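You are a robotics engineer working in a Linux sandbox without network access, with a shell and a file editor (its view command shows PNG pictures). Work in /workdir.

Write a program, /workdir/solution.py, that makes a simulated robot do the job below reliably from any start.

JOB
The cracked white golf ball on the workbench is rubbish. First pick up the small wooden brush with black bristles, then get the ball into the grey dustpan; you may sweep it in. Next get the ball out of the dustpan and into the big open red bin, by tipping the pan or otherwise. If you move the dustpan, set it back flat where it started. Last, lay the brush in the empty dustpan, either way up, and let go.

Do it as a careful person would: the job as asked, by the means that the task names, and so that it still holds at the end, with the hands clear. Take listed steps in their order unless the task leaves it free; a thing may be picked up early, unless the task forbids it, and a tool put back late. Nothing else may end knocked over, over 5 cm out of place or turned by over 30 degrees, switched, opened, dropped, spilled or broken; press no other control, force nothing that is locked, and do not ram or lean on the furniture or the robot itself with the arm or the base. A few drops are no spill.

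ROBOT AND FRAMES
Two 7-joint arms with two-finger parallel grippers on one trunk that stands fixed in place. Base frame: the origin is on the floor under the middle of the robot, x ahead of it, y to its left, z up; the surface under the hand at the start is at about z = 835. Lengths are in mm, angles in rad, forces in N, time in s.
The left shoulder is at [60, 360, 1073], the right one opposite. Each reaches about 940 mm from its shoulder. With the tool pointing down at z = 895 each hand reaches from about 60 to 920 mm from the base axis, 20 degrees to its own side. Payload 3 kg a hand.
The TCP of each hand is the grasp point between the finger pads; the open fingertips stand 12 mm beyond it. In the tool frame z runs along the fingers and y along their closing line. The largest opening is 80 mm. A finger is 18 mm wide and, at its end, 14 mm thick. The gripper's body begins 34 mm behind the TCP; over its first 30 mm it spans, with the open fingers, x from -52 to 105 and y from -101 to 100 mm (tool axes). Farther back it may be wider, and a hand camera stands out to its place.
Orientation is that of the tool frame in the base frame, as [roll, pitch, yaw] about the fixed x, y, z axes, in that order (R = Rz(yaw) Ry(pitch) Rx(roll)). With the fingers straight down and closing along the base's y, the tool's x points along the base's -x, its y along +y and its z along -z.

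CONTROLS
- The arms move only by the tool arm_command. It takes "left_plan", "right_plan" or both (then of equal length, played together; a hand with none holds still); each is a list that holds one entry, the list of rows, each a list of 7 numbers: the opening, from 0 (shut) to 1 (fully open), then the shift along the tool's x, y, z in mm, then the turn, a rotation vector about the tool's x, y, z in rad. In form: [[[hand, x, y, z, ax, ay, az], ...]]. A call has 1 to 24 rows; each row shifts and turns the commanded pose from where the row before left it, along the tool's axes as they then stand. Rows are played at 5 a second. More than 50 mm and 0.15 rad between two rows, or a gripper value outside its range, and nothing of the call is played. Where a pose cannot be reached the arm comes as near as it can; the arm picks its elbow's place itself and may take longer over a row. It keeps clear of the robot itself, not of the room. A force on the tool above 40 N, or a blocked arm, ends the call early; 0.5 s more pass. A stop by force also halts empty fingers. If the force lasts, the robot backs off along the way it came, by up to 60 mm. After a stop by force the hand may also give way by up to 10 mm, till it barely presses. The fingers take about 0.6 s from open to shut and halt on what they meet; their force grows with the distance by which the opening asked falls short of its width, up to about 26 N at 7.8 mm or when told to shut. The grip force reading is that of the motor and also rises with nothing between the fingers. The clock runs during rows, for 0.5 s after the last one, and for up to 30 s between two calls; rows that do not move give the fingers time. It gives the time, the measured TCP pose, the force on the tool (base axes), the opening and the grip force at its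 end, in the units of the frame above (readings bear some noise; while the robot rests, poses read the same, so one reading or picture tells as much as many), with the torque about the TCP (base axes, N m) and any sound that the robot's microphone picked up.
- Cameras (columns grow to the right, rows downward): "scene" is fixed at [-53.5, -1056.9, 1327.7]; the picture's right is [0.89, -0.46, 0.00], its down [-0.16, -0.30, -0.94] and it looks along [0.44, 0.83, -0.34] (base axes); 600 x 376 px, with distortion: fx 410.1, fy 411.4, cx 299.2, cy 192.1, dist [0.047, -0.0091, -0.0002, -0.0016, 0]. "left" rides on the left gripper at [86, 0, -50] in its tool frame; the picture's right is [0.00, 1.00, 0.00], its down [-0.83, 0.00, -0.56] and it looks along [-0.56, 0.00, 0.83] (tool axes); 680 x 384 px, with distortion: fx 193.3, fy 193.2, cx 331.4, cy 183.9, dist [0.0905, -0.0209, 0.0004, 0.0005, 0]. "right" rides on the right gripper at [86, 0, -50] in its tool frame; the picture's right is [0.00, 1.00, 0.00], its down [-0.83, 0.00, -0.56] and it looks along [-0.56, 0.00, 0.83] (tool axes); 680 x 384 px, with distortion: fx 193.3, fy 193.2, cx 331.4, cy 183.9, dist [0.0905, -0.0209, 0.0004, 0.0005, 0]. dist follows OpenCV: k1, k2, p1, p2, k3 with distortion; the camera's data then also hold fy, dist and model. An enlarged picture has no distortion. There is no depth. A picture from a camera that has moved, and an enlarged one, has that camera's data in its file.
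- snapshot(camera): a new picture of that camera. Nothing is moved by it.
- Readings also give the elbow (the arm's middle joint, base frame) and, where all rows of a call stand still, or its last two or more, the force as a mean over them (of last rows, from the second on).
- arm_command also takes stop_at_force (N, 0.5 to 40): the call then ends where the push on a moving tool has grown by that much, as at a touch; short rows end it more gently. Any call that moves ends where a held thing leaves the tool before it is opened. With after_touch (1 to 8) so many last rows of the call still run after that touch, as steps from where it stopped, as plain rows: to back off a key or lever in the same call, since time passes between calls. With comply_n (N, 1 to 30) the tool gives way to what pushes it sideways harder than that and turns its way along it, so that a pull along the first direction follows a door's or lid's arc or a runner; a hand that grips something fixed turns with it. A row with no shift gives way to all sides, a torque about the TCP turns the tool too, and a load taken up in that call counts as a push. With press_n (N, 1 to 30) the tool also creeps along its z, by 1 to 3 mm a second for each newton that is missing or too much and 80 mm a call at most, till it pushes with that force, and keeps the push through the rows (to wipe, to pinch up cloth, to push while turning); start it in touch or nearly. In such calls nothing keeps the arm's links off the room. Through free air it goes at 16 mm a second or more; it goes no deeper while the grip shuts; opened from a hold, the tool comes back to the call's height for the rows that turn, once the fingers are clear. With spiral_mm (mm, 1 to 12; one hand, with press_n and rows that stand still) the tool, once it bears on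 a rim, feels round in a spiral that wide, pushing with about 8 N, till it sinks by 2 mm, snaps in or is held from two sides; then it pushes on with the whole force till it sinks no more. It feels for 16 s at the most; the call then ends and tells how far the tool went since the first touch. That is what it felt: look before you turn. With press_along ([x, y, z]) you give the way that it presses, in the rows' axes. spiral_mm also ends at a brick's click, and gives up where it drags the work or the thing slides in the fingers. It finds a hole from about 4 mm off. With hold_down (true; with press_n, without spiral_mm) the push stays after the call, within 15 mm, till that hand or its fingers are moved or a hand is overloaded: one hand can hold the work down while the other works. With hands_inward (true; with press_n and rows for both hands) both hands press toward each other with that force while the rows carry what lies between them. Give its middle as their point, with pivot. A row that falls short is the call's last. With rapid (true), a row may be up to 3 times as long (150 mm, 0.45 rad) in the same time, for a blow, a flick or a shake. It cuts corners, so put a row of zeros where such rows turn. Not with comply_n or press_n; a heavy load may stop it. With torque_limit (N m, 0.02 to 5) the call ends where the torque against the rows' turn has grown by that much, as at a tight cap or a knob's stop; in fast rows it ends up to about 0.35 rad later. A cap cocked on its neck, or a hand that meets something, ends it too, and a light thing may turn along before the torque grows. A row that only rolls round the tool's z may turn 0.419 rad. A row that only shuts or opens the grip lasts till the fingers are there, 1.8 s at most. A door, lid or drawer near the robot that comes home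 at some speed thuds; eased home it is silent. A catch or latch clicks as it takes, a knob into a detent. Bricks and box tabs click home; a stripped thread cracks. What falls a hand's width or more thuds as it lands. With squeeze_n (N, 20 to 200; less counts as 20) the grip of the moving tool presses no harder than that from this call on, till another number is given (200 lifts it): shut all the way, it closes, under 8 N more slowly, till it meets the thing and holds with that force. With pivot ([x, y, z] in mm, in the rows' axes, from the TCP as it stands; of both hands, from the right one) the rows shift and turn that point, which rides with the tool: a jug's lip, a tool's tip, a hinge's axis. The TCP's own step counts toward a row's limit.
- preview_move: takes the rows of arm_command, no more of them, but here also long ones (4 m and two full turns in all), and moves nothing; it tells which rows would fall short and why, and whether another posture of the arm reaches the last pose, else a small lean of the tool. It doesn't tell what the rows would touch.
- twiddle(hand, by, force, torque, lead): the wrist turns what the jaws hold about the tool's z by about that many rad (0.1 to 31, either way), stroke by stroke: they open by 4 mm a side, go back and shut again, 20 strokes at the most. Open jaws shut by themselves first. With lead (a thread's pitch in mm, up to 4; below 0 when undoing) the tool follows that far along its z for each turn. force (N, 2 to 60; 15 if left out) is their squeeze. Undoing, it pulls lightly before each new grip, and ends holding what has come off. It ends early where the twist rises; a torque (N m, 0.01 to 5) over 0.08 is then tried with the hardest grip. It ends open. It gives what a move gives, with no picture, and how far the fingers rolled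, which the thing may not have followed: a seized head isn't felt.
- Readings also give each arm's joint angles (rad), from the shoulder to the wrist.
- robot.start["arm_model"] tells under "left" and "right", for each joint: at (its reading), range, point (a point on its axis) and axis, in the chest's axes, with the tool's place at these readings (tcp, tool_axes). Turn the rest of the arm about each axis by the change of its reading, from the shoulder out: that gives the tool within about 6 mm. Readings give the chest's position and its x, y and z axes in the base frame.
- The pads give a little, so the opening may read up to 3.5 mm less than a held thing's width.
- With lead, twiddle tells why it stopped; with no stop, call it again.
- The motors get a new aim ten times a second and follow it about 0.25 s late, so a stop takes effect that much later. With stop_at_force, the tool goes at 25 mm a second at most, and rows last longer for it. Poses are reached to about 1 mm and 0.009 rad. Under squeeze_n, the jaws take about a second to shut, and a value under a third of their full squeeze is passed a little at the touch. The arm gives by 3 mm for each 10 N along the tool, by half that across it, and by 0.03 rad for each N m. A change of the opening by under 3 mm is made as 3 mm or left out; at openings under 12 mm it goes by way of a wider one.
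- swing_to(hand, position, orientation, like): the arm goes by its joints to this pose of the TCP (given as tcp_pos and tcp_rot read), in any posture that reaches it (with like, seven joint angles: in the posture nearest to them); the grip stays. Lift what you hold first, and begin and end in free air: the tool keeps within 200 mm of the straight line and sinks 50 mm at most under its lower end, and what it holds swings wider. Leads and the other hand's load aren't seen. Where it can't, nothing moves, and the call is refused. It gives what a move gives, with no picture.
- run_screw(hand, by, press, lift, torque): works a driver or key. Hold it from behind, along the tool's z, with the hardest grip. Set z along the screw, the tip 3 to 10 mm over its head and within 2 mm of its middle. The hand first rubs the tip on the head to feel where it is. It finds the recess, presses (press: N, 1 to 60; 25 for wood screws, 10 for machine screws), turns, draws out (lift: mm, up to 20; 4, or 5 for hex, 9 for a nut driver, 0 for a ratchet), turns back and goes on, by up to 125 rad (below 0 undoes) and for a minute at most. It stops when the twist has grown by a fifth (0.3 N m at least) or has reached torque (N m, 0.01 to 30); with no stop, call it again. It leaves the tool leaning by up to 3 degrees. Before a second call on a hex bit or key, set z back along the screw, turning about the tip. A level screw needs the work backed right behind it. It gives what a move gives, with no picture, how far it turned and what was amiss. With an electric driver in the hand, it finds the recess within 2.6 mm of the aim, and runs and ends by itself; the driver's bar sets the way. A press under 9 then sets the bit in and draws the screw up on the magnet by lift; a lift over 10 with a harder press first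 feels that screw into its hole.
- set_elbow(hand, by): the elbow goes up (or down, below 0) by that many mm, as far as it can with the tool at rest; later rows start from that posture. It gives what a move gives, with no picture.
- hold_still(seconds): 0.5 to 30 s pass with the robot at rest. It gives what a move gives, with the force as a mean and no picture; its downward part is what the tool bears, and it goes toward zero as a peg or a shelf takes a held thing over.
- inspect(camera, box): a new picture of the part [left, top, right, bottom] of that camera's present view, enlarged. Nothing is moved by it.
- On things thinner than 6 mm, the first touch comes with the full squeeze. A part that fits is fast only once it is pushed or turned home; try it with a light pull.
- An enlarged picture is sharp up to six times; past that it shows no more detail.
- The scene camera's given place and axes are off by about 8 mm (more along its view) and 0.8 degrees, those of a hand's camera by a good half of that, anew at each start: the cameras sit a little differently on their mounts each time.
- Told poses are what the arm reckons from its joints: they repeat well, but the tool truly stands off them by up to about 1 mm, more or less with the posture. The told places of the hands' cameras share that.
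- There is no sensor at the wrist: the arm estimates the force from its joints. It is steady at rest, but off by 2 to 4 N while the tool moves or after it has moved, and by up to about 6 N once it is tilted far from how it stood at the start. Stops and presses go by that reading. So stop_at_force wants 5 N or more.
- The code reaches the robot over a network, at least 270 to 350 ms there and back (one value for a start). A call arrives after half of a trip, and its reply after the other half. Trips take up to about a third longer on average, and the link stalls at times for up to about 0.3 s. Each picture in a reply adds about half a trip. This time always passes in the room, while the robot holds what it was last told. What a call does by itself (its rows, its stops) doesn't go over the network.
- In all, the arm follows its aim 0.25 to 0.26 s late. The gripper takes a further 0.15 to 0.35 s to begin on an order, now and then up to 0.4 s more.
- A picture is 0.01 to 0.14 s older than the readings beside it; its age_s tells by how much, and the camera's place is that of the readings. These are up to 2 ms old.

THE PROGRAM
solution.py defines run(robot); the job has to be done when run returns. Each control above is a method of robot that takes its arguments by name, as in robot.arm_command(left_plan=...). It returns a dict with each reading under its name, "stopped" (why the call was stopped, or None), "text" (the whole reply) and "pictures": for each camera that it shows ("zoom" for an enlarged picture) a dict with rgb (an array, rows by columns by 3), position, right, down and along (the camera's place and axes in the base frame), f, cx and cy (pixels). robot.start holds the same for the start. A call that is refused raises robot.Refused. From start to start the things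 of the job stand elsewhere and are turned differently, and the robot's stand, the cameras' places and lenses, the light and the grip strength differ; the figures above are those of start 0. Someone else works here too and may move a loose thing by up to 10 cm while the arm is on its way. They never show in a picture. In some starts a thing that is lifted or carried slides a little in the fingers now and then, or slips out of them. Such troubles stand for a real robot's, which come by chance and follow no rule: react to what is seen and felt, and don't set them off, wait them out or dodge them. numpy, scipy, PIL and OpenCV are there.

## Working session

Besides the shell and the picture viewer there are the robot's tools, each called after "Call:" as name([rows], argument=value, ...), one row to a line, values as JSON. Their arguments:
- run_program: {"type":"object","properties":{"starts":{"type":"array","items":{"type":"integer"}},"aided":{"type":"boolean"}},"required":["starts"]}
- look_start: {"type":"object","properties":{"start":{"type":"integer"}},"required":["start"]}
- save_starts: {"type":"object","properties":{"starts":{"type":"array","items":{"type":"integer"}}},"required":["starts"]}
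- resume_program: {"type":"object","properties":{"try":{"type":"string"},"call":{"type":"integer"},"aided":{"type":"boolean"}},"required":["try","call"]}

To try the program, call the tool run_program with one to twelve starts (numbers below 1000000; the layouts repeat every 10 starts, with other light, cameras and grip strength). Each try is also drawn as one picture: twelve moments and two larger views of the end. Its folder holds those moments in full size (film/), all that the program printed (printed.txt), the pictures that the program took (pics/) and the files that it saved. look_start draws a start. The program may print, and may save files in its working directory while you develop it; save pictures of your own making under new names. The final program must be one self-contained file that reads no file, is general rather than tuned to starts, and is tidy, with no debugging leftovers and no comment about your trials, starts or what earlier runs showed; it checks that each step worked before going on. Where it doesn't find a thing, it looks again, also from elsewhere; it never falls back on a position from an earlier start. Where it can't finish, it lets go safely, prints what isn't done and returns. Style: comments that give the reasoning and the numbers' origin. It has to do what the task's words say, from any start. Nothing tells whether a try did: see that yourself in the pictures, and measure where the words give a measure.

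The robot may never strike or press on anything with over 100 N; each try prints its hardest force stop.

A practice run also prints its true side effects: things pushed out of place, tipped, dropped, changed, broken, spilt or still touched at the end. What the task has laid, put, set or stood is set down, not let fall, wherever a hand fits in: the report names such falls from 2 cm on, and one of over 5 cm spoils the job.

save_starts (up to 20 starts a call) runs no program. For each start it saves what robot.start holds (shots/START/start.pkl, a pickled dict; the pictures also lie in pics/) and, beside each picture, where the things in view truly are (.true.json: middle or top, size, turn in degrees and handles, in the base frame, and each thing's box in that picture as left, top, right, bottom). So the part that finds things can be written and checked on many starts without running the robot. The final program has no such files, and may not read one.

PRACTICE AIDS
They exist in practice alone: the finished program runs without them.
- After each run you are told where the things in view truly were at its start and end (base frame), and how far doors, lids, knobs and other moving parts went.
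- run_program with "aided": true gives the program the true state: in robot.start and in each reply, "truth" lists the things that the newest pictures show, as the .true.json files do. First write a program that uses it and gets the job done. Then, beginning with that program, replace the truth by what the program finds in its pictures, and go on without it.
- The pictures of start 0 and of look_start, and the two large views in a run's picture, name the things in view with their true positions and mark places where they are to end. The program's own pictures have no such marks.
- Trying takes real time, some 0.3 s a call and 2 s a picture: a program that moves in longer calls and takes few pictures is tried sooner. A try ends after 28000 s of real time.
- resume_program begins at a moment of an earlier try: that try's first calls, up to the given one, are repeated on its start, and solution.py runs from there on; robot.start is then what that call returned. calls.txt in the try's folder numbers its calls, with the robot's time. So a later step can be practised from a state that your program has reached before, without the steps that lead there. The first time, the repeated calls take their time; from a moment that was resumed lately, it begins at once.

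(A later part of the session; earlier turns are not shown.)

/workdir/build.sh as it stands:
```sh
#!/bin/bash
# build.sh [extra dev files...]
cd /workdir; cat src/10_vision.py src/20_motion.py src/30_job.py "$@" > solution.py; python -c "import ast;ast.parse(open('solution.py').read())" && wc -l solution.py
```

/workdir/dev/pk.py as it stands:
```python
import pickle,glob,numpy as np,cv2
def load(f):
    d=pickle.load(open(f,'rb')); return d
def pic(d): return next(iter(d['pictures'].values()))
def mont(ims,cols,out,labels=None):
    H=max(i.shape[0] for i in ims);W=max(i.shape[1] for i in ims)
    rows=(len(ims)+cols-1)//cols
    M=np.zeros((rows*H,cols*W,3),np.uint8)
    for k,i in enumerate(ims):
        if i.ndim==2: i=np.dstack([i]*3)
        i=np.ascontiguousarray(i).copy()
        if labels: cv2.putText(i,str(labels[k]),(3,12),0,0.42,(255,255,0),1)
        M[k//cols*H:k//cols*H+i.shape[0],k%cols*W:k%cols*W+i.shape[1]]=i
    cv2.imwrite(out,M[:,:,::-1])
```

```bash
cd /workdir && cat src/20_motion.py
```

```text
# ---------------------------------------------------------------- arms

# A hand's pose is that of its tool turned half round about y: with no turn the fingers point
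# down, z points up and the camera is on the -x side, towards the robot.
FLIP = np.diag([-1.0, 1.0, -1.0])
SIDE = {"left": 1, "right": -1}
OPEN = 80.0

# A thing in the fingers: its corners in the hand's frame, and the hand's pitch with it level.
Load = namedtuple("Load", "shape corners pitch")


class Trouble(Exception):
    """A step did not go as planned."""


class Slip(Trouble):
    def __init__(self, shape, hand, pose):
        super().__init__(f"the {shape.name} slipped out of the {hand} hand")
        self.shape, self.pose = shape, pose


def easy_yaw(hand, position):
    """The yaw that leaves the wrist in the middle of its range, which is 2.6 rad either way."""
    return np.arctan2(position[1] - 360 * SIDE[hand], position[0] - 60) - 0.8 * SIDE[hand]


def unwind(hand, pose):
    """The same pose, with its yaw counted as the wrist has to turn."""
    middle = easy_yaw(hand, pose)
    return np.r_[pose[:3], middle + wrap(pose[3] - middle), pose[4:]]


def shifted(pose, shift):
    return np.r_[to_base(pose, shift), pose[3:]]


def raised(pose, height):
    return pose + [0, 0, height, 0, 0, 0]


def hand_boxes(opening):
    """Lowest and highest corner of the fingers' sweep and of the body, from the given sizes.
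    Both go on upwards, so what clears them also clears a straight way in and out."""
    return [[[-10, -opening / 2 - 18, -12], [10, opening / 2 + 18, 300]],
            [[-105, -101, 34], [52, 101, 300]]]


def clearance(points, pose, boxes):
    """Least distance of the points from the boxes of a hand at this pose; below 0 if inside."""
    local = to_local(pose, points[np.abs(points[:, :2] - pose[:2]).max(1) < 250])[:, None]
    boxes = np.array(boxes, float)
    gaps = np.maximum(boxes[:, 0] - local, local - boxes[:, 1])
    return (np.linalg.norm(np.maximum(gaps, 0), axis=2) + np.minimum(gaps.max(2), 0)).min(initial=100)


class Arms:
    """Moves the hands through poses and watches what they hold."""

    def __init__(self, robot):
        self.robot, self.reading = robot, robot.start
        self.asked = dict.fromkeys(SIDE, OPEN)
        self.load = dict.fromkeys(SIDE)

    def pose(self, hand):
        turn = Rotation.from_euler("xyz", self.reading[hand + "_tcp_rot"]).as_matrix()
        return unwind(hand, pose_of(self.reading[hand + "_tcp_pos"], turn @ FLIP))

    def opening(self, hand):
        return self.reading[hand + "_opening"]

    def plan(self, hand, poses):
        """The rows that lead from where the hand stands through these poses."""
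        rows = []
        for a, b in zip([self.pose(hand), *poses], poses):
            turn = Rotation.from_matrix(axes(a).T @ axes(b)).as_rotvec()
            rows.append(np.r_[self.asked[hand] / OPEN, FLIP @ to_local(a, b[:3]), FLIP @ turn].tolist())
        return {hand + "_plan": [rows]}

    def can_reach(self, hand, poses):
        way = np.linspace(self.pose(hand), poses[0], 6)[1:]     # short turns keep their sense
        return "every row is in reach" in self.robot.preview_move(**self.plan(hand, [*way, *poses[1:]]))["text"]

    def command(self, hand, poses, **options):
        self.reading = self.robot.arm_command(**self.plan(hand, poses), **options)
        for holder, load in self.load.items():
            told = f"({holder} hand): the held thing left" in (self.reading["stopped"] or "")
            if load and (told or self.opening(holder) < 25):    # both things are over 35 mm wide
                self.load[holder] = None
                raise Slip(load.shape, holder, self.pose(holder))

    def move(self, hand, goals, step, feel=None):
        """Go straight from goal to goal, `step` mm a row. With `feel`, stop at a touch of that
        many N; gives whether that happened."""
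        poses, last = [], self.pose(hand)
        for goal in goals:
            count = max(np.linalg.norm((goal - last)[:3]) / step, np.abs(goal - last)[3:].sum() / 0.13)
            poses += list(np.linspace(last, goal, int(np.ceil(count)) + 1)[1:])
            last = goal
        options = {"stop_at_force": feel} if feel else {}
        for first in range(0, len(poses), 24):
            batch = poses[first:first + 24]
            self.command(hand, batch, **options)
            if self.reading["stopped"]:
                if feel:
                    return True
                raise Trouble(self.reading["stopped"])
            miss = self.pose(hand) - batch[-1]      # poses are reached to 1 mm and 0.01 rad
            if np.linalg.norm(miss[:3]) > 5 or np.abs(wrap(miss[3:])).max() > 0.06:
                raise Trouble(f"the {hand} hand fell short of its goal")
        return False

    def grip(self, hand, opening):
        self.asked[hand] = opening
        self.command(hand, [self.pose(hand)])

    def clear_of(self, hand, pose, obstacles):
        """The pose, raised until hand and load clear the obstacles."""
        boxes, load = hand_boxes(OPEN), self.load[hand]
        if load:        # a thing may sag in the fingers, by about half the pads' length
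            boxes.append([load.corners.min(0) - [0, 0, 12], load.corners.max(0)])
        while clearance(obstacles, pose, boxes) < 18:       # for lag and for errors of sight
            pose = raised(pose, 5)
        return pose

    def travel(self, hand, goal, obstacles):
        """Go to the goal over all obstacles. An empty hand stays high; a load stays as low as
        it can, where a slip does the least harm."""
        start, load = self.pose(hand), self.load[hand]
        count = max(np.linalg.norm((goal - start)[:2]) / 20, np.abs(goal - start)[3:].sum() / 0.12)
        way = np.linspace(start, goal, int(count) + 2)
        way[:, 2] = (min if load else max)(start[2], goal[2])
        z = np.array([self.clear_of(hand, pose, obstacles)[2] for pose in way])
        if load:        # one hill with no dips, begun a step early because the arm cuts corners
            z = maximum_filter1d(z, 3)
            way[:, 2] = np.minimum(np.maximum.accumulate(z), np.maximum.accumulate(z[::-1])[::-1])
        else:
            self.asked[hand] = OPEN
            way[:, 2] = z.max()
            way = way[[0, -1]]
        above = self.clear_of(hand, goal, obstacles)
        self.move(hand, [*way, above], step=25 if load else 40)
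        if above[2] > goal[2] and self.move(hand, [goal], step=10, feel=10):
            raise Trouble(f"the {hand} hand touched something")
```

```bash
cd /workdir && cat src/30_job.py
```

```text
# ---------------------------------------------------------------- the job

# Survey poses of the left hand, mirrored for the right: (x, y, z, yaw, pitch). They are over
# 300 mm above the bench and differ in place and turn, as the calibration needs.
SURVEY = [(450, 300, 1250, 0, 0.25), (520, 230, 1150, -0.9, 0), (470, 120, 1140, -0.45, 0.45),
          (480, 400, 1200, 0.9, 0.3), (520, 330, 1160, 0, 0.6)]
HOVER = 145     # a look from this far over a thing takes in 130 mm all round it
NEAR = 60       # from here the way is straight, and fingers and load still clear the pan's walls
CELL = 10       # of the bench's map
TRIES = 6

# The least quality of fit that tells a thing from its look-alikes (true fits give 0.6 to 0.9,
# look-alikes up to 0.35). Where a thing is already known to lie, FAMILIAR times that will do.
SURE = {BALL: 0.45, BRUSH: 0.5, PAN: 0.45, BIN: 0.45}
FAMILIAR = 0.67
SLIDE = [12, 12, 0, 0.2, 0, 0]          # the freedom of a fit for a thing that rests flat
TUMBLE = [12, 12, 12, 0.2, 0.3, 0.4]    # and for one that may lean on something

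# Attitudes (height, yaw, pitch, roll), in steps that move a thing's ends by about its own step.
HALF_TURN = np.arange(0, np.pi, 0.15)
FLAT = {BALL: grid([BALL_RADIUS], [0], [0], [0]),
        BRUSH: grid([19], HALF_TURN, [0], [0]),
        PAN: grid([0], np.arange(0, 2 * np.pi, 0.2), [0], [0]),
        BIN: grid([0], np.arange(0, 2 * np.pi, 0.2), [0], [0])}
TOPPLED = np.vstack([grid([23], HALF_TURN, [0], [-np.pi / 2, np.pi / 2]), grid([19], HALF_TURN, [0], [np.pi])])
LEANING = np.vstack([grid([42], HALF_TURN, [-0.35, 0.35], [0]), grid([35], HALF_TURN, [0], [-0.7, 0.7])])


# What the opening may read with the thing well held: the pads give by up to 3.5 mm, and the
# brush is 46 mm wide, or 38 mm on its side.
WIDTHS = {BALL: (38, 45), BRUSH: (32, 50)}
# Where things are set down, and a cost. In the pan midway between comb and ridge, or nearer the
# lip if the hand needs the room. It fits in the bin only with its body in the middle, which
# puts the TCP 26.5 mm to one side.
SPOTS = {PAN: [(12, 0, 0, 0), (40, 0, 0, 5)], BIN: [(-26.5, 6, 0, 0), (26.5, 6, 0, 0)]}


def apart(shape, a, b):
    """About how far the thing's ends lie apart in these two poses."""
    turn = wrap(a[3] - b[3], np.pi if shape is BRUSH else 2 * np.pi)
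    return np.linalg.norm(a[:3] - b[:3]) + abs(turn) * shape.corners[:, 0].max()


class Job:
    def __init__(self, robot):
        self.robot, self.arms = robot, Arms(robot)
        self.mount, self.wood = {}, {}          # per camera
        self.at = {}                            # the last known pose of each thing
        self.hand = {}                          # which hand takes the ball, which the brush
        self.clutter = np.empty((0, 3))
        self.free_cells = self.free_radius = None

    # ------------------------------------------------------------ seeing

    def picture(self, hand, margin=5):
        """A new view, with the hand's own fingers, body and load masked out."""
        view = View(self.robot.snapshot(camera=hand)["pictures"][hand])
        view.correct(self.mount.get(hand, np.zeros(6)))
        pose, half, load = self.arms.pose(hand), self.arms.opening(hand) / 2, self.arms.load[hand]
        for side in (-1, 1):
            view.hide(to_base(pose, grid([-10, 10], [side * half, side * (half + 18)], [-12, 34])), margin)
        if load:
            view.hide(to_base(pose, load.corners), 2 * margin)
        # The body's near edge runs across the picture; the fingers' links stand out just above it.
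        view.usable[int(view.project(to_base(pose, [[-33, 0, 34]]))[0, 1]) - 12:] = 0
        return view

    def look(self, hand):
        view = self.picture(hand)
        view.classify(self.wood[hand])
        return view

    def inside(self, vessel, points):
        _, low, high = FLOORS[vessel]
        local = to_local(self.at[vessel], points)[..., :2]
        return ((local > low) & (local < high)).all(-1)

    def ground(self, points):
        """The height of what a thing at each of these points would rest on."""
        return BENCH + sum(self.inside(vessel, points) * FLOORS[vessel][0]
                           for vessel in FLOORS if vessel in self.at)

    def places(self, shape, reach=np.inf):
        """Where to seek a thing: within the arms' reach, and this near to its last place."""
        places = grid(np.arange(200, 900, shape.step), np.arange(-850, 850, shape.step), [BENCH])
        if shape in self.at:
            places = places[np.linalg.norm(places[:, :2] - self.at[shape][:2], axis=1) < reach]
        if shape not in FLOORS:
            places[:, 2] = self.ground(places)
        return places

    def spot(self, shape, views, reach, sure):
        """Seek a thing in the views, lying as usual or as last seen; note it if found."""
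        seeds = [self.at[shape]] if shape in self.at else []
        places = self.places(shape, reach)
        pose, quality = find(shape, views, places, FLAT[shape], SLIDE, seeds)
        if shape is BRUSH and len(views) > 1 and quality < 0.65:    # a fall may leave it any way up
            pose, quality = max((pose, quality), find(shape, views, places, TOPPLED, SLIDE),
                                find(shape, views, places, LEANING, TUMBLE), key=lambda fit: fit[1])
        if shape is BALL and quality > 0 and self.ground(pose[:3]) > BENCH:
            sure = SURE[BALL] * FAMILIAR    # the vessels shade it, but hold no look-alike
        if quality >= sure:
            self.at[shape] = pose
        return quality >= sure

    def tour(self, hand, offset, take):
        """Pictures from the survey poses, shifted by this much."""
        views = []
        for x, y, z, yaw, pitch in SURVEY:
            self.travel(hand, [x - offset, SIDE[hand] * (y + offset), z - offset, SIDE[hand] * yaw, pitch, 0])
            views.append(take(hand))
        return views

    def survey(self):
        """Calibrate both cameras, find the four things and map the rest of the bench."""
        for hand in SIDE:
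            self.park(hand)
        views = []
        for offset in (0, 40, -40):
            for hand in SIDE:
                if hand in self.mount:
                    views += self.tour(hand, offset, self.look)
                    continue
                # Until the mount is known, the fingers may show 25 px from where they should.
                new = self.tour(hand, offset, lambda camera: self.picture(camera, margin=25))
                mount = calibrate(new)
                if mount is not None:
                    self.mount[hand], self.wood[hand] = mount, new[0].wood_tones()
                    for view in new:
                        view.classify(self.wood[hand])
                    views += new
            # Ball and brush are small from here; they get a closer look before they are touched.
            if len(self.mount) == 2 and all(
                    self.spot(shape, views, np.inf, SURE[shape] * (1 if shape in FLOORS else FAMILIAR))
                    for shape in (BIN, PAN, BRUSH, BALL)):
                self.map_bench(views)
                self.hand[BALL], self.hand[BRUSH] = sorted(SIDE, key=lambda h: -SIDE[h] * self.at[BIN][1])
                return
        raise Trouble("could not find all of ball, brush, dustpan and bin")

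    def map_bench(self, views):
        """Map the free wood, and the clutter: whatever no view can see wood through."""
        for view in views:
            for shape, corners in [*((shape, shape.corners) for shape in self.at), (PAN, PAN_HANDLE)]:
                if shape is not BRUSH:      # its place will be free once it is picked up
                    view.hide(to_base(self.at[shape], corners))
        xs, ys, zs = np.arange(150, 1000, CELL), np.arange(-950, 950, CELL), BENCH + np.arange(0, 160, CELL)
        points = np.stack(np.meshgrid(xs, ys, zs, indexing="ij"), -1)
        seen, wood = np.array([view.sample([view.colours["wood"]], points) for view in views]).swapaxes(0, 1)
        votes, voters = (seen * wood > 0.5).sum(0), seen.sum(0)
        # The bench is the largest stretch that most views call wood; a warm-lit floor fools a few.
        parts, _ = label(binary_opening((votes > 0.6 * voters)[..., 0], iterations=2))
        bench = parts == np.bincount(parts[parts > 0], minlength=2).argmax()
        behind_edge = np.cumsum(bench, axis=0) > 3
        solid = (votes == 0) & (voters >= 2) & behind_edge[..., None]
        self.clutter = points[np.logical_and.accumulate(solid, axis=2)]
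        self.free_cells = points[..., 0, :][bench]
        self.free_radius = CELL * distance_transform_edt(bench)[bench]

    def locate(self, shape, hand):
        """Find a thing that is about to be used or checked, widening the search as needed."""
        for attempt in range(3):
            x, y, z = self.at[shape][:3]
            z += shape.corners[:, 2].max() + HOVER + 50 * attempt
            easy = easy_yaw(hand, [x, y])
            along = easy + wrap(self.at[shape][3] - easy, np.pi)
            # First from above and along it; then also at a slant from two sides, which gives depth.
            views = []
            for stances in ([(z, along, 0)], [(z + 30, easy - 0.8, 0.3), (z + 30, easy + 0.8, 0.3)]):
                for stance in stances:
                    self.travel(hand, self.arms.clear_of(hand, np.r_[x, y, stance, 0], self.obstacles()))
                    views.append(self.look(hand))
                if self.spot(shape, views, 250, SURE[shape]):
                    return
            self.make_room(hand)
            views = [view for camera in SIDE if not self.arms.load[camera]
                     for view in self.tour(camera, 20 * attempt, self.look)]
            if views:
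                self.spot(shape, views, np.inf, SURE[shape] * FAMILIAR)
        raise Trouble(f"could not find the {shape.name}")

    def note_below(self, shape, pose):
        """A thing that has left the hand at this pose is first sought right under it."""
        height = self.ground(pose[:3]) + FLAT[shape][0, 0]
        self.at[shape] = np.r_[pose[:2], height, pose[3] * (shape is BRUSH), 0, 0]

    # ------------------------------------------------------------ moving

    def lying(self):
        held = [load.shape for load in self.arms.load.values() if load]
        return [shape for shape in self.at if shape not in held]

    def obstacles(self, but=None, clutter_up_to=np.inf):
        return np.vstack([self.clutter[self.clutter[:, 2] <= BENCH + clutter_up_to],
                          *(to_base(self.at[shape], RIMS[shape]) for shape in self.lying() if shape is not but)])

    def travel(self, hand, goal):
        self.arms.travel(hand, unwind(hand, np.array(goal, float)), self.obstacles())

    def park(self, hand):
        x, y, z, yaw, pitch = SURVEY[0]
        self.travel(hand, [x, SIDE[hand] * y, z, yaw, pitch, 0])

    def resting(self, hand, x, y, yaw):
        """The hand's pose at which its load would rest level on the ground at this place."""
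        load = self.arms.load[hand]
        pose = np.array([x, y, 0, yaw, load.pitch, 0])
        return raised(pose, self.ground(pose[:3]) - to_base(pose, load.corners)[:, 2].min())

    def free_place(self, hand, beyond=-np.inf):
        """A resting pose on open bench nearby, at least this far out on the hand's own side."""
        pose = self.arms.pose(hand)
        cost = (0.1 * np.linalg.norm(self.free_cells[:, :2] - pose[:2], axis=1)
                - np.minimum(self.free_radius, 110)         # half the brush, and room to tumble
                + 2 * np.maximum(beyond - SIDE[hand] * self.free_cells[:, 1], 0))
        x, y, _ = self.free_cells[cost.argmin()]
        easy = easy_yaw(hand, [x, y])
        return self.resting(hand, x, y, np.clip(pose[3], easy - 2, easy + 2))

    def make_room(self, hand):
        """Get a hand out of the other's way; with a load it waits low over open bench."""
        if not self.arms.load[hand]:
            self.park(hand)
            return
        # Each hand reaches up to 146 mm sideways from its TCP.
        beyond = 330 + max(SIDE[hand] * self.at[shape][1] for shape in self.lying() if shape is not BIN)
        self.travel(hand, self.arms.clear_of(hand, raised(self.free_place(hand, beyond), 45), self.obstacles()))

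    def choose(self, shape, options):
        """Of (pose, opening, cost) for handling a thing, the one in reach that best weighs
        room against cost. A cost of 1 is worth 1 mm of room."""
        hand, ranked = self.hand[shape], []
        present = self.arms.pose(hand)[3]
        # The map gives only an upper bound of the clutter's height, so its top counts for less.
        certain = self.obstacles(but=shape, clutter_up_to=30)
        for pose, opening, cost in options:
            pose, boxes = unwind(hand, pose), hand_boxes(opening)
            lowest = min(to_base(pose, grid(*zip(*box)))[:, 2].min() for box in boxes)
            # Room past 12 mm gains nothing; over the ground, whose height is known, 5 mm will do.
            room = min(clearance(certain, pose, boxes), lowest - self.ground(pose[:3]) + 7, 12)
            strain = abs(pose[3] - easy_yaw(hand, pose))
            if strain < 2.2 and room > -3:      # the boxes are a little larger than the hand
                room += 0.15 * np.clip(clearance(self.clutter, pose, boxes), -12, 12)
                ranked.append((cost - room + 0.8 * strain + 0.5 * abs(pose[3] - present), pose, opening))
        for _, pose, opening in sorted(ranked, key=lambda option: option[0])[:12]:
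            if self.arms.can_reach(hand, [shifted(pose, [0, 0, NEAR]), pose]):
                return pose, opening
        if self.arms.load[hand]:
            self.withdraw(hand)     # so that the next try can take it another way
        raise Trouble(f"the {hand} hand has no room to handle the {shape.name}")

    # ------------------------------------------------------------ handling

    def plan_grasp(self, shape):
        """The hand's pose and opening for taking the thing where it was last seen."""
        pose = self.at[shape]
        long_axis, upward = axes(pose)[:, 0], axes(pose)[2, 2]
        if shape is BALL:
            middle, turns = pose[:3] + [0, 0, 1], [(yaw, 0) for yaw in np.arange(0, 2 * np.pi, np.pi / 12)]
        else:           # across the wooden back, whose middle is 10 mm off the brush's
            middle = pose[:3] + [0, 0, 10 * upward]
            turns = [(np.arctan2(y, x), -np.arcsin(z)) for x, y, z in (long_axis, -long_axis)]
        options = [(shifted(np.r_[middle, yaw, slope + lean, 0], [0, 0, higher]), opening,
                    (10 if shape is BALL else 20) * abs(lean) + 0.5 * higher + 0.1 * (OPEN - opening))
                   for yaw, slope in turns for lean in (0, -0.2, 0.2, 0.4, 0.6)
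                   for higher in (0, 4, 8) for opening in (OPEN, 62)]
        return self.choose(shape, options)

    def pick(self, shape):
        """Take up a thing that has just been located."""
        hand, before = self.hand[shape], None
        # Someone may be moving it just now: go down only when two close looks agree.
        for _ in range(10):
            grasp, opening = self.plan_grasp(shape)
            near = shifted(grasp, [0, 0, NEAR])
            self.travel(hand, near)
            if not self.spot(shape, [self.look(hand)], 130, SURE[shape] * FAMILIAR):
                raise Trouble(f"lost sight of the {shape.name}")
            if before is not None and apart(shape, before, self.at[shape]) < 4:
                break
            before = self.at[shape]
        else:
            raise Trouble(f"the {shape.name} does not lie still")
        if opening < OPEN:
            self.arms.grip(hand, opening)
        if not self.arms.move(hand, [grasp], step=10, feel=10):
            self.arms.grip(hand, 0)
            narrowest, widest = WIDTHS[shape]
            if narrowest < self.arms.opening(hand) < widest:
                corners = to_local(grasp, to_base(self.at[shape], shape.corners))
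                slope = -np.arcsin(axes(self.at[shape])[2, 0]) * np.cos(grasp[3] - self.at[shape][3])
                self.arms.load[hand] = Load(shape, corners, 0 if shape is BALL else grasp[4] - slope)
            else:
                self.arms.grip(hand, opening)
        self.arms.move(hand, [near], step=10)
        if not self.arms.load[hand]:
            raise Trouble(f"the fingers missed the {shape.name}")

    def set_down(self, hand, goal, opening):
        """Lower the load from above until it touches, let go and rise. If it is stopped on
        the way it stays in the hand, and False is given."""
        above, shape = self.arms.pose(hand), self.arms.load[hand].shape
        # The last part goes slowly, and begins high enough for a load that has sagged.
        if not self.arms.move(hand, [raised(goal, 22)], step=10, feel=10):
            self.arms.move(hand, [raised(goal, -8)], step=2, feel=6)
        down = self.arms.pose(hand)[2] < goal[2] + 30
        if down:
            self.arms.load[hand] = None
            self.note_below(shape, goal)
            self.arms.grip(hand, opening)
        self.arms.move(hand, [above], step=15)
        return down

    def unmoved(self, vessel, hand):
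        """One close view is less exact than the survey; it only tells if the vessel is still there."""
        pose, quality = refine(vessel, [self.look(hand)], self.at[vessel], SLIDE)
        return quality > SURE[vessel] * FAMILIAR and apart(vessel, pose, self.at[vessel]) < 12

    def put(self, shape, vessel):
        """Set the held thing down on the vessel's floor."""
        hand = self.hand[shape]
        for just_located in (False, True, True):
            pose = self.at[vessel]
            # The brush fits across the pan; for the ball the hand may stand any way.
            turns = np.arange(8) * np.pi / 4 if shape is BALL else [-np.pi / 2, np.pi / 2]
            options = [(self.resting(hand, *to_base(pose, spot)[:2], pose[3] + turn), OPEN, cost)
                       for *spot, cost in SPOTS[vessel] for turn in turns]
            goal, opening = self.choose(shape, options)
            self.travel(hand, raised(goal, vessel.corners[:, 2].max() + 25))
            if (just_located or self.unmoved(vessel, hand)) and self.set_down(hand, goal, opening):
                return
            self.locate(vessel, hand)
        raise Trouble(f"could not set the {shape.name} down in the {vessel.name}")

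    def lies_in(self, shape, vessel):
        pose = self.at[shape]
        if shape is BALL:
            return self.inside(vessel, pose[:3])
        corners = to_base(pose, shape.corners)
        return self.inside(vessel, corners).all() and np.ptp(corners[:, 2]) < 55     # flat, any way up

    # ------------------------------------------------------------ the steps

    def take_brush(self):
        hand = self.hand[BRUSH]
        if not self.arms.load[hand]:
            self.make_room(self.hand[BALL])
            self.locate(BRUSH, hand)
            self.pick(BRUSH)
        self.make_room(hand)

    def deliver(self, shape, vessel):
        """Bring a thing into a vessel, from the hand or from wherever it lies, and see it there."""
        hand, other = self.hand[shape], self.hand[BRUSH if shape is BALL else BALL]
        self.make_room(other)
        if not self.arms.load[hand]:
            self.locate(shape, hand)
            # The ball may get there in any way; a brush that fell in has yet to be laid there.
            if shape is BALL and self.lies_in(shape, vessel):
                return
            self.pick(shape)
        self.put(shape, vessel)
        self.locate(shape, hand)
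        if not self.lies_in(shape, vessel):
            raise Trouble(f"the {shape.name} does not lie in the {vessel.name}")

    def ball_to_pan(self):
        if not any(self.arms.load.values()):    # the brush comes first, also after a slip
            self.take_brush()
        self.deliver(BALL, PAN)

    def persist(self, step):
        """Try a step until it works. Each try begins by looking at how things now stand."""
        for _ in range(TRIES):
            try:
                step()
                return True
            except (Trouble, self.robot.Refused) as trouble:
                print(f"Trouble: {trouble}")
                if isinstance(trouble, Slip):
                    self.note_below(trouble.shape, trouble.pose)
        return False

    def withdraw(self, hand):
        """Set down what the hand still holds on open bench, and raise it clear."""
        if self.arms.load[hand]:
            goal = self.free_place(hand)
            self.travel(hand, raised(goal, NEAR))
            if not self.set_down(hand, goal, OPEN):
                raise Trouble("found no free place to let go")
        self.park(hand)


def run(robot):
    job = Job(robot)
    steps = [("find the things", job.survey),
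             ("pick up the brush", job.take_brush),
             ("get the ball into the dustpan", job.ball_to_pan),
             ("get the ball into the bin", lambda: job.deliver(BALL, BIN)),
             ("lay the brush in the dustpan", lambda: job.deliver(BRUSH, PAN))]
    while steps and job.persist(steps[0][1]):
        steps.pop(0)
    for hand in SIDE:
        job.persist(lambda: job.withdraw(hand))
    print("Not done: " + "; ".join(name for name, _ in steps) if steps else "The job is done.")
```

```bash
cd /workdir && cat dev/tail.py && cat dev/lib.py && cat dev/sub.py && ls runs
```

```text
# ================= development harness (not part of the final file)
import pickle as _pk, time as _tm
np.set_printoptions(precision=1, suppress=True, linewidth=200)
_log = open("dev.log", "w")
_S = {"truth": {}, "n": 0, "t": 0, "job": None}
def _say(*a):
    print(f"[{_S['t']:6.1f}]", *a, file=_log, flush=True)
def _truth(r):
    for t in r.get("truth") or []:
        a = np.radians(t.get("yaw", 0))
        if t["name"] == "dustpan":
            c = np.array(t["top"][:2]) if "top" in t else np.array(t["centre"][:2]) + 38 * np.array([np.cos(a), np.sin(a)])
            _S["truth"]["dustpan"] = np.array([*c, 835, a, 0, 0])
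        for k, n in (("ball", "cracked golf ball"), ("brush", "shoe brush"), ("bin", "red bin")):
            if t["name"] == n:
                _S["truth"][k] = np.array([*t["centre"][:2], 835 if k == "bin" else t["centre"][2], a, t.get("tilt", 0), 0])
class _Spy:
    def __init__(s, r): s.r = r; s.start = r.start; s.Refused = r.Refused
    def preview_move(s, **k):
        r = s.r.preview_move(**k)
        if "every row" not in r["text"]: _say("  preview", r["text"][:150])
        return r
    def arm_command(s, **k):
        r = s.r.arm_command(**k); _S["t"] = r["time_s"]
        h = "left" if "left_plan" in k else "right"
        _say("  cmd", h, len(k[h + "_plan"][0]), k.get("stop_at_force", ""), np.array(r[h + "_tcp_pos"]), "op", r["left_opening"], r["right_opening"], "F", np.array(r[h + "_ft_force"]), (r["stopped"] or "")[:70])
        return r
    def snapshot(s, camera):
        r = s.r.snapshot(camera=camera); _truth(r); _S["pic"] = r["pictures"][camera]; return r
_picture = Job.picture
def _pic(self, hand, margin=5):
    v = _picture(self, hand, margin); v.n = _S["n"]; _S["n"] += 1
    if SAVE: _pk.dump(dict(pic=_S["pic"], hand=hand, usable=v.usable, pose=self.arms.pose(hand), T=dict(_S["truth"]), mount=self.mount.get(hand), wood=self.wood.get(hand), at={k.name: p for k, p in self.at.items()}, load=bool(self.arms.load[hand])), open(f"v{v.n:03d}.pkl", "wb"))
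    return v
Job.picture = _pic
def _rep(kind, shape, views, p, q, t0):
    T = _S["truth"].get(shape.name); e = ""
    if p is not None and T is not None:
        e = f"err {(p - T)[:3]} {np.degrees(wrap(p[3] - T[3], np.pi)) * (shape is not BALL):.1f} tilt {T[4]}"
    _say(kind, shape.name, f"v{views[0].n}-{views[-1].n}", None if p is None else np.r_[p[:3], np.degrees(p[3:])], f"q={q:.2f}", e, f"{_tm.process_time() - t0:.1f}s")
_find, _refine = find, refine
def find(shape, views, *a, **k):
    t0 = _tm.process_time(); _S["in"] = True; p, q = _find(shape, views, *a, **k); _S["in"] = False; _rep("FIND", shape, views, p, q, t0); return p, q
def refine(shape, views, *a):
    t0 = _tm.process_time(); p, q = _refine(shape, views, *a)
    if not _S.get("in"): _rep("REFINE", shape, views, p, q, t0)
    return p, q
_choose = Job.choose
def _ch(self, shape, options):
    obstacles = self.obstacles(shape, 30); p, o = _choose(self, shape, options); _say("CHOOSE", shape.name, np.r_[p[:3], np.degrees(p[3:])], o, "room %.1f" % clearance(obstacles, p, hand_boxes(o))); return p, o
Job.choose = _ch
_map = Job.map_bench
def _mp(self, views):
    _map(self, views); _pk.dump((self.clutter, self.free_cells, self.free_radius, {k.name: p for k, p in self.at.items()}, self.mount, self.wood), open("map.pkl", "wb")); _say("MOUNT", {h: m[:3] for h, m in self.mount.items()})
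Job.map_bench = _mp
_print = print
def print(*a, **k):
    if "file" not in k: _print(f"[{_S['t']:6.1f}] PRINT", *a, file=_log, flush=True)
    _print(*a, **k)
_run = run
SAVE = True
def run(robot):
    _run(_Spy(robot))
import sys,pickle,glob,os,time
sys.path.insert(0,'/workdir/dev')
from pk import mont
for _f in ('10_vision','20_motion','30_job'): exec(open(f'/workdir/src/{_f}.py').read())
np.set_printoptions(precision=1,suppress=True,linewidth=200)
SH={s.name:s for s in (BALL,BRUSH,PAN,BIN)}
def lv(run,n):
    d=pickle.load(open(f'/workdir/runs/{run}/v{n:03d}.pkl','rb')); v=View(d['pic']); v.usable=d['usable'].copy()
    m=pickle.load(open(f'/workdir/runs/{run}/map.pkl','rb')); v.correct(m[4][d['hand']]); v.classify(m[5][d['hand']]); v.d=d; return v
def ov(v,items=(),img=None,scale=1):
    im=np.asarray(v.d['pic']['rgb']) if img is None else img
    if im.ndim==2: im=np.dstack([(np.clip(im,0,1)*255).astype(np.uint8)]*3)
    im=im.copy(); im[v.usable==0]//=2
    if scale!=1: im=cv2.resize(im,None,fx=scale,fy=scale,interpolation=cv2.INTER_CUBIC)
    for sh,p,c in items:
        _,l,n=sh.outline(to_local(p,v.eye)[None])
        for u in v.project(to_base(p,l)): cv2.circle(im,tuple(((u+0.5)*scale-0.5).round().astype(int).tolist()),1,c,-1)
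    return im
def mapimg(run):
    cl,fc,fr,at,_,_=pickle.load(open(f'/workdir/runs/{run}/map.pkl','rb'))
    im=np.zeros((85,190,3),np.uint8); ij=lambda p:(np.clip(((1000-p[:,0])/10).astype(int)-1,0,84),np.clip(((950-p[:,1])/10).astype(int)-1,0,189))
    i,j=ij(fc); im[i,j]=np.c_[60+fr,40+fr*0.6,0*fr].clip(0,255)
    cl=cl[np.argsort(cl[:,2])]; i,j=ij(cl); h=cl[:,2]-835; im[i,j]=np.where((h<25)[:,None],[0,0,255],np.where((h<55)[:,None],[0,255,0],np.where((h<100)[:,None],[255,255,0],[255,0,0])))
    for k,p in at.items(): i,j=ij(to_base(p,RIMS[SH[k]])); im[i,j]=255
    return cv2.resize(im,None,fx=3.5,fy=3.5,interpolation=cv2.INTER_NEAREST)
def remap(run):
    m=pickle.load(open(f'/workdir/runs/{run}/map.pkl','rb')); j=Job.__new__(Job); j.at={SH[k]:p for k,p in m[3].items()}
    j.map_bench([lv(run,n) for n in range(10)]); pickle.dump((j.clutter,j.free_cells,j.free_radius,*m[3:]),open(f'/workdir/runs/{run}/map.pkl','wb'))
def sub(f,pairs):
    s=open(f).read()
    for a,b in pairs:
        assert s.count(a)==1,(f,a,s.count(a))
        s=s.replace(a,b)
    open(f,'w').write(s)
002_start0
003_start0
004_start0
005_start0
005_start1
005_start10
005_start11
005_start12
005_start2
005_start3
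005_start4
005_start5
005_start6
005_start7
005_start8
005_start9
006_start0
007_start0
008_start1
008_start11
008_start12
008_start2
008_start3
008_start4
008_start5
008_start6
008_start7
008_start8
008_start9
```

```bash
cd /workdir && ./build.sh dev/tail.py
```

```text
1067 solution.py
```

Call:
run_program(starts=[8,18,13,15], aided=true)

```text
start 8: the program ran to its end; ended at 212 s after 104 calls; force stops 0; side effects: none; picture: runs/009_start8/film.png
truly, at the start (base frame, mm): shoe brush middle [472.0, -576.0, 854.0], turned 158.0 degrees; cracked golf ball middle [515.0, 34.0, 856.0], turned 109.0 degrees; dustpan top [550.0, -130.0, 840.0], turned 0.0 degrees; red bin middle [463.0, 496.0, 913.0], turned 13.0 degrees; tester lever middle [944.0, 130.0, 1089.0], turned to -0.0 degrees (shut 0.0, open 88.0); sponge middle [675.0, 170.0, 851.0]; used golf ball middle [740.0, 370.0, 860.0], turned -20.0 degrees; used golf ball middle [693.0, 404.0, 860.0], turned -90.0 degrees; used-ball tray middle [715.0, 350.0, 849.0], turned -90.0 degrees; dustpan middle [512.0, -130.0, 867.0], turned 0.0 degrees
truly, at the end (base frame, mm): shoe brush middle [560.0, -132.0, 858.0], turned -90.0 degrees; cracked golf ball middle [489.0, 507.0, 862.0], turned -179.0 degrees; dustpan top [550.0, -130.0, 840.0], turned 0.0 degrees; red bin middle [463.0, 496.0, 913.0], turned 13.0 degrees; dustpan middle [512.0, -130.0, 867.0], turned 0.0 degrees
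truly, parts that move: tester lever turns from 0 (shut) to 88 (open) degrees: -0 at the start, -0 to -0 on the way, -0 at the end; ball washer lid turns from 0 (shut) to 105 (open) degrees: -0 at the start, -0 to -0 on the way, -0 at the end; bench scale tare button slides from 0 (shut) to 2 (open) mm: -0 at the start, -0 to -0 on the way, -0 at the end; dryer dial turns from 0 (shut) to 180 (open) degrees: 0 at the start, 0 to 0 on the way, 0 at the end; left bench door turns from 0 (shut) to 100 (open) degrees: 0 at the start, 0 to 0 on the way, 0 at the end; top left drawer slides from 0 (shut) to 400 (open) mm: 0 at the start, 0 to 0 on the way, 0 at the end; ball washer crank turns from 0 (shut) to 360 (open) degrees: -0 at the start, -0 to -0 on the way, -0 at the end; second left drawer slides from 0 (shut) to 400 (open) mm: 0 at the start, 0 to 0 on the way, 0 at the end
Trouble: the brush slipped out of the right hand
The job is done.

start 18: the program ran to its end; ended at 215 s after 104 calls; force stops 0; side effects: none; picture: runs/009_start18/film.png
truly, at the start (base frame, mm): shoe brush middle [472.0, -576.0, 854.0], turned 158.0 degrees; cracked golf ball middle [515.0, 34.0, 856.0], turned 109.0 degrees; dustpan top [550.0, -130.0, 840.0], turned 0.0 degrees; red bin middle [463.0, 496.0, 913.0], turned 13.0 degrees; sponge middle [675.0, 170.0, 851.0]
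truly, at the end (base frame, mm): shoe brush middle [561.0, -132.0, 858.0], turned -90.0 degrees; cracked golf ball middle [488.0, 508.0, 862.0], turned -163.0 degrees; dustpan top [550.0, -130.0, 840.0], turned 0.0 degrees; red bin middle [463.0, 496.0, 913.0], turned 13.0 degrees
truly, parts that move: tester lever turns from 0 (shut) to 88 (open) degrees: -0 at the start, -0 to -0 on the way, -0 at the end; ball washer lid turns from 0 (shut) to 105 (open) degrees: -0 at the start, -0 to -0 on the way, -0 at the end; bench scale tare button slides from 0 (shut) to 2 (open) mm: -0 at the start, -0 to -0 on the way, -0 at the end; dryer dial turns from 0 (shut) to 180 (open) degrees: 0 at the start, 0 to 0 on the way, 0 at the end; ball washer crank turns from 0 (shut) to 360 (open) degrees: -0 at the start, -0 to -0 on the way, -0 at the end
Trouble: the brush slipped out of the right hand
The job is done.

start 13: the program ran to its end; ended at 208 s after 92 calls; force stops 0; side effects: none; picture: runs/009_start13/film.png
truly, at the start (base frame, mm): shoe brush middle [449.0, -582.0, 854.0], turned 34.0 degrees; cracked golf ball middle [608.0, 10.0, 856.0], turned 163.0 degrees; dustpan top [550.0, -180.0, 840.0], turned 0.0 degrees; red bin middle [498.0, 430.0, 913.0], turned 4.0 degrees; tester lever middle [944.0, 80.0, 1089.0], turned to -0.0 degrees (shut 0.0, open 88.0); sponge middle [675.0, 120.0, 851.0]
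truly, at the end (base frame, mm): shoe brush middle [561.0, -180.0, 858.0], turned 89.0 degrees; cracked golf ball middle [526.0, 438.0, 862.0], turned 122.0 degrees; dustpan top [550.0, -180.0, 840.0], turned 0.0 degrees; red bin middle [498.0, 430.0, 913.0], turned 4.0 degrees; dustpan middle [512.0, -180.0, 867.0], turned 0.0 degrees
truly, parts that move: tester lever turns from 0 (shut) to 88 (open) degrees: -0 at the start, -0 to -0 on the way, -0 at the end; ball washer lid turns from 0 (shut) to 105 (open) degrees: -0 at the start, -0 to -0 on the way, -0 at the end; ball washer crank turns from 0 (shut) to 360 (open) degrees: -0 at the start, -0 to -0 on the way, -0 at the end; bench scale tare button slides from 0 (shut) to 2 (open) mm: -0 at the start, -0 to -0 on the way, -0 at the end; top right drawer slides from 0 (shut) to 400 (open) mm: 0 at the start, 0 to 0 on the way, 0 at the end; second right drawer slides from 0 (shut) to 400 (open) mm: 0 at the start, 0 to 0 on the way, 0 at the end; dryer dial turns from 0 (shut) to 180 (open) degrees: 0 at the start, 0 to 0 on the way, 0 at the end; top left drawer slides from 0 (shut) to 400 (open) mm: 0 at the start, 0 to 0 on the way, 0 at the end
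The job is done.

start 15: the program ran to its end; ended at 235 s after 118 calls; force stops 0; side effects: none; picture: runs/009_start15/film.png
truly, at the start (base frame, mm): shoe brush middle [490.0, -387.0, 854.0], turned 150.0 degrees; cracked golf ball middle [426.0, 76.0, 856.0], turned -106.0 degrees; dustpan top [488.0, -135.0, 840.0], turned -176.0 degrees; red bin middle [510.0, 401.0, 913.0], turned 0.0 degrees; sponge middle [675.0, 120.0, 851.0]; tester lever middle [944.0, 80.0, 1089.0], turned to -0.0 degrees (shut 0.0, open 88.0); used golf ball middle [693.0, 354.0, 860.0], turned -90.0 degrees; used golf ball middle [740.0, 320.0, 860.0], turned -20.0 degrees; used-ball tray middle [715.0, 300.0, 849.0], turned -90.0 degrees; rubber stamp middle [820.0, -235.0, 873.0], turned -85.0 degrees; dustpan middle [526.0, -132.0, 867.0], turned -176.0 degrees; ink pad middle [840.0, -390.0, 843.0], turned -90.0 degrees
truly, at the end (base frame, mm): shoe brush middle [475.0, -136.0, 858.0], turned -85.0 degrees; cracked golf ball middle [536.0, 408.0, 862.0], turned -27.0 degrees; dustpan top [488.0, -135.0, 840.0], turned -176.0 degrees; red bin middle [510.0, 401.0, 913.0], turned 0.0 degrees; dustpan middle [526.0, -132.0, 867.0], turned -176.0 degrees
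truly, parts that move: tester lever turns from 0 (shut) to 88 (open) degrees: -0 at the start, -0 to -0 on the way, -0 at the end; ball washer lid turns from 0 (shut) to 105 (open) degrees: -0 at the start, -0 to -0 on the way, -0 at the end; ball washer crank turns from 0 (shut) to 360 (open) degrees: -0 at the start, -0 to -0 on the way, -0 at the end; bench scale tare button slides from 0 (shut) to 2 (open) mm: -0 at the start, -0 to -0 on the way, -0 at the end; right bench door turns from 0 (shut) to 100 (open) degrees: 0 at the start, 0 to 0 on the way, 0 at the end; top right drawer slides from 0 (shut) to 400 (open) mm: 0 at the start, 0 to 0 on the way, 0 at the end; top left drawer slides from 0 (shut) to 400 (open) mm: 0 at the start, 0 to 0 on the way, 0 at the end; left bench door turns from 0 (shut) to 100 (open) degrees: 0 at the start, 0 to 0 on the way, 0 at the end
Trouble: the brush slipped out of the right hand
Trouble: the brush slipped out of the right hand
The job is done.
```

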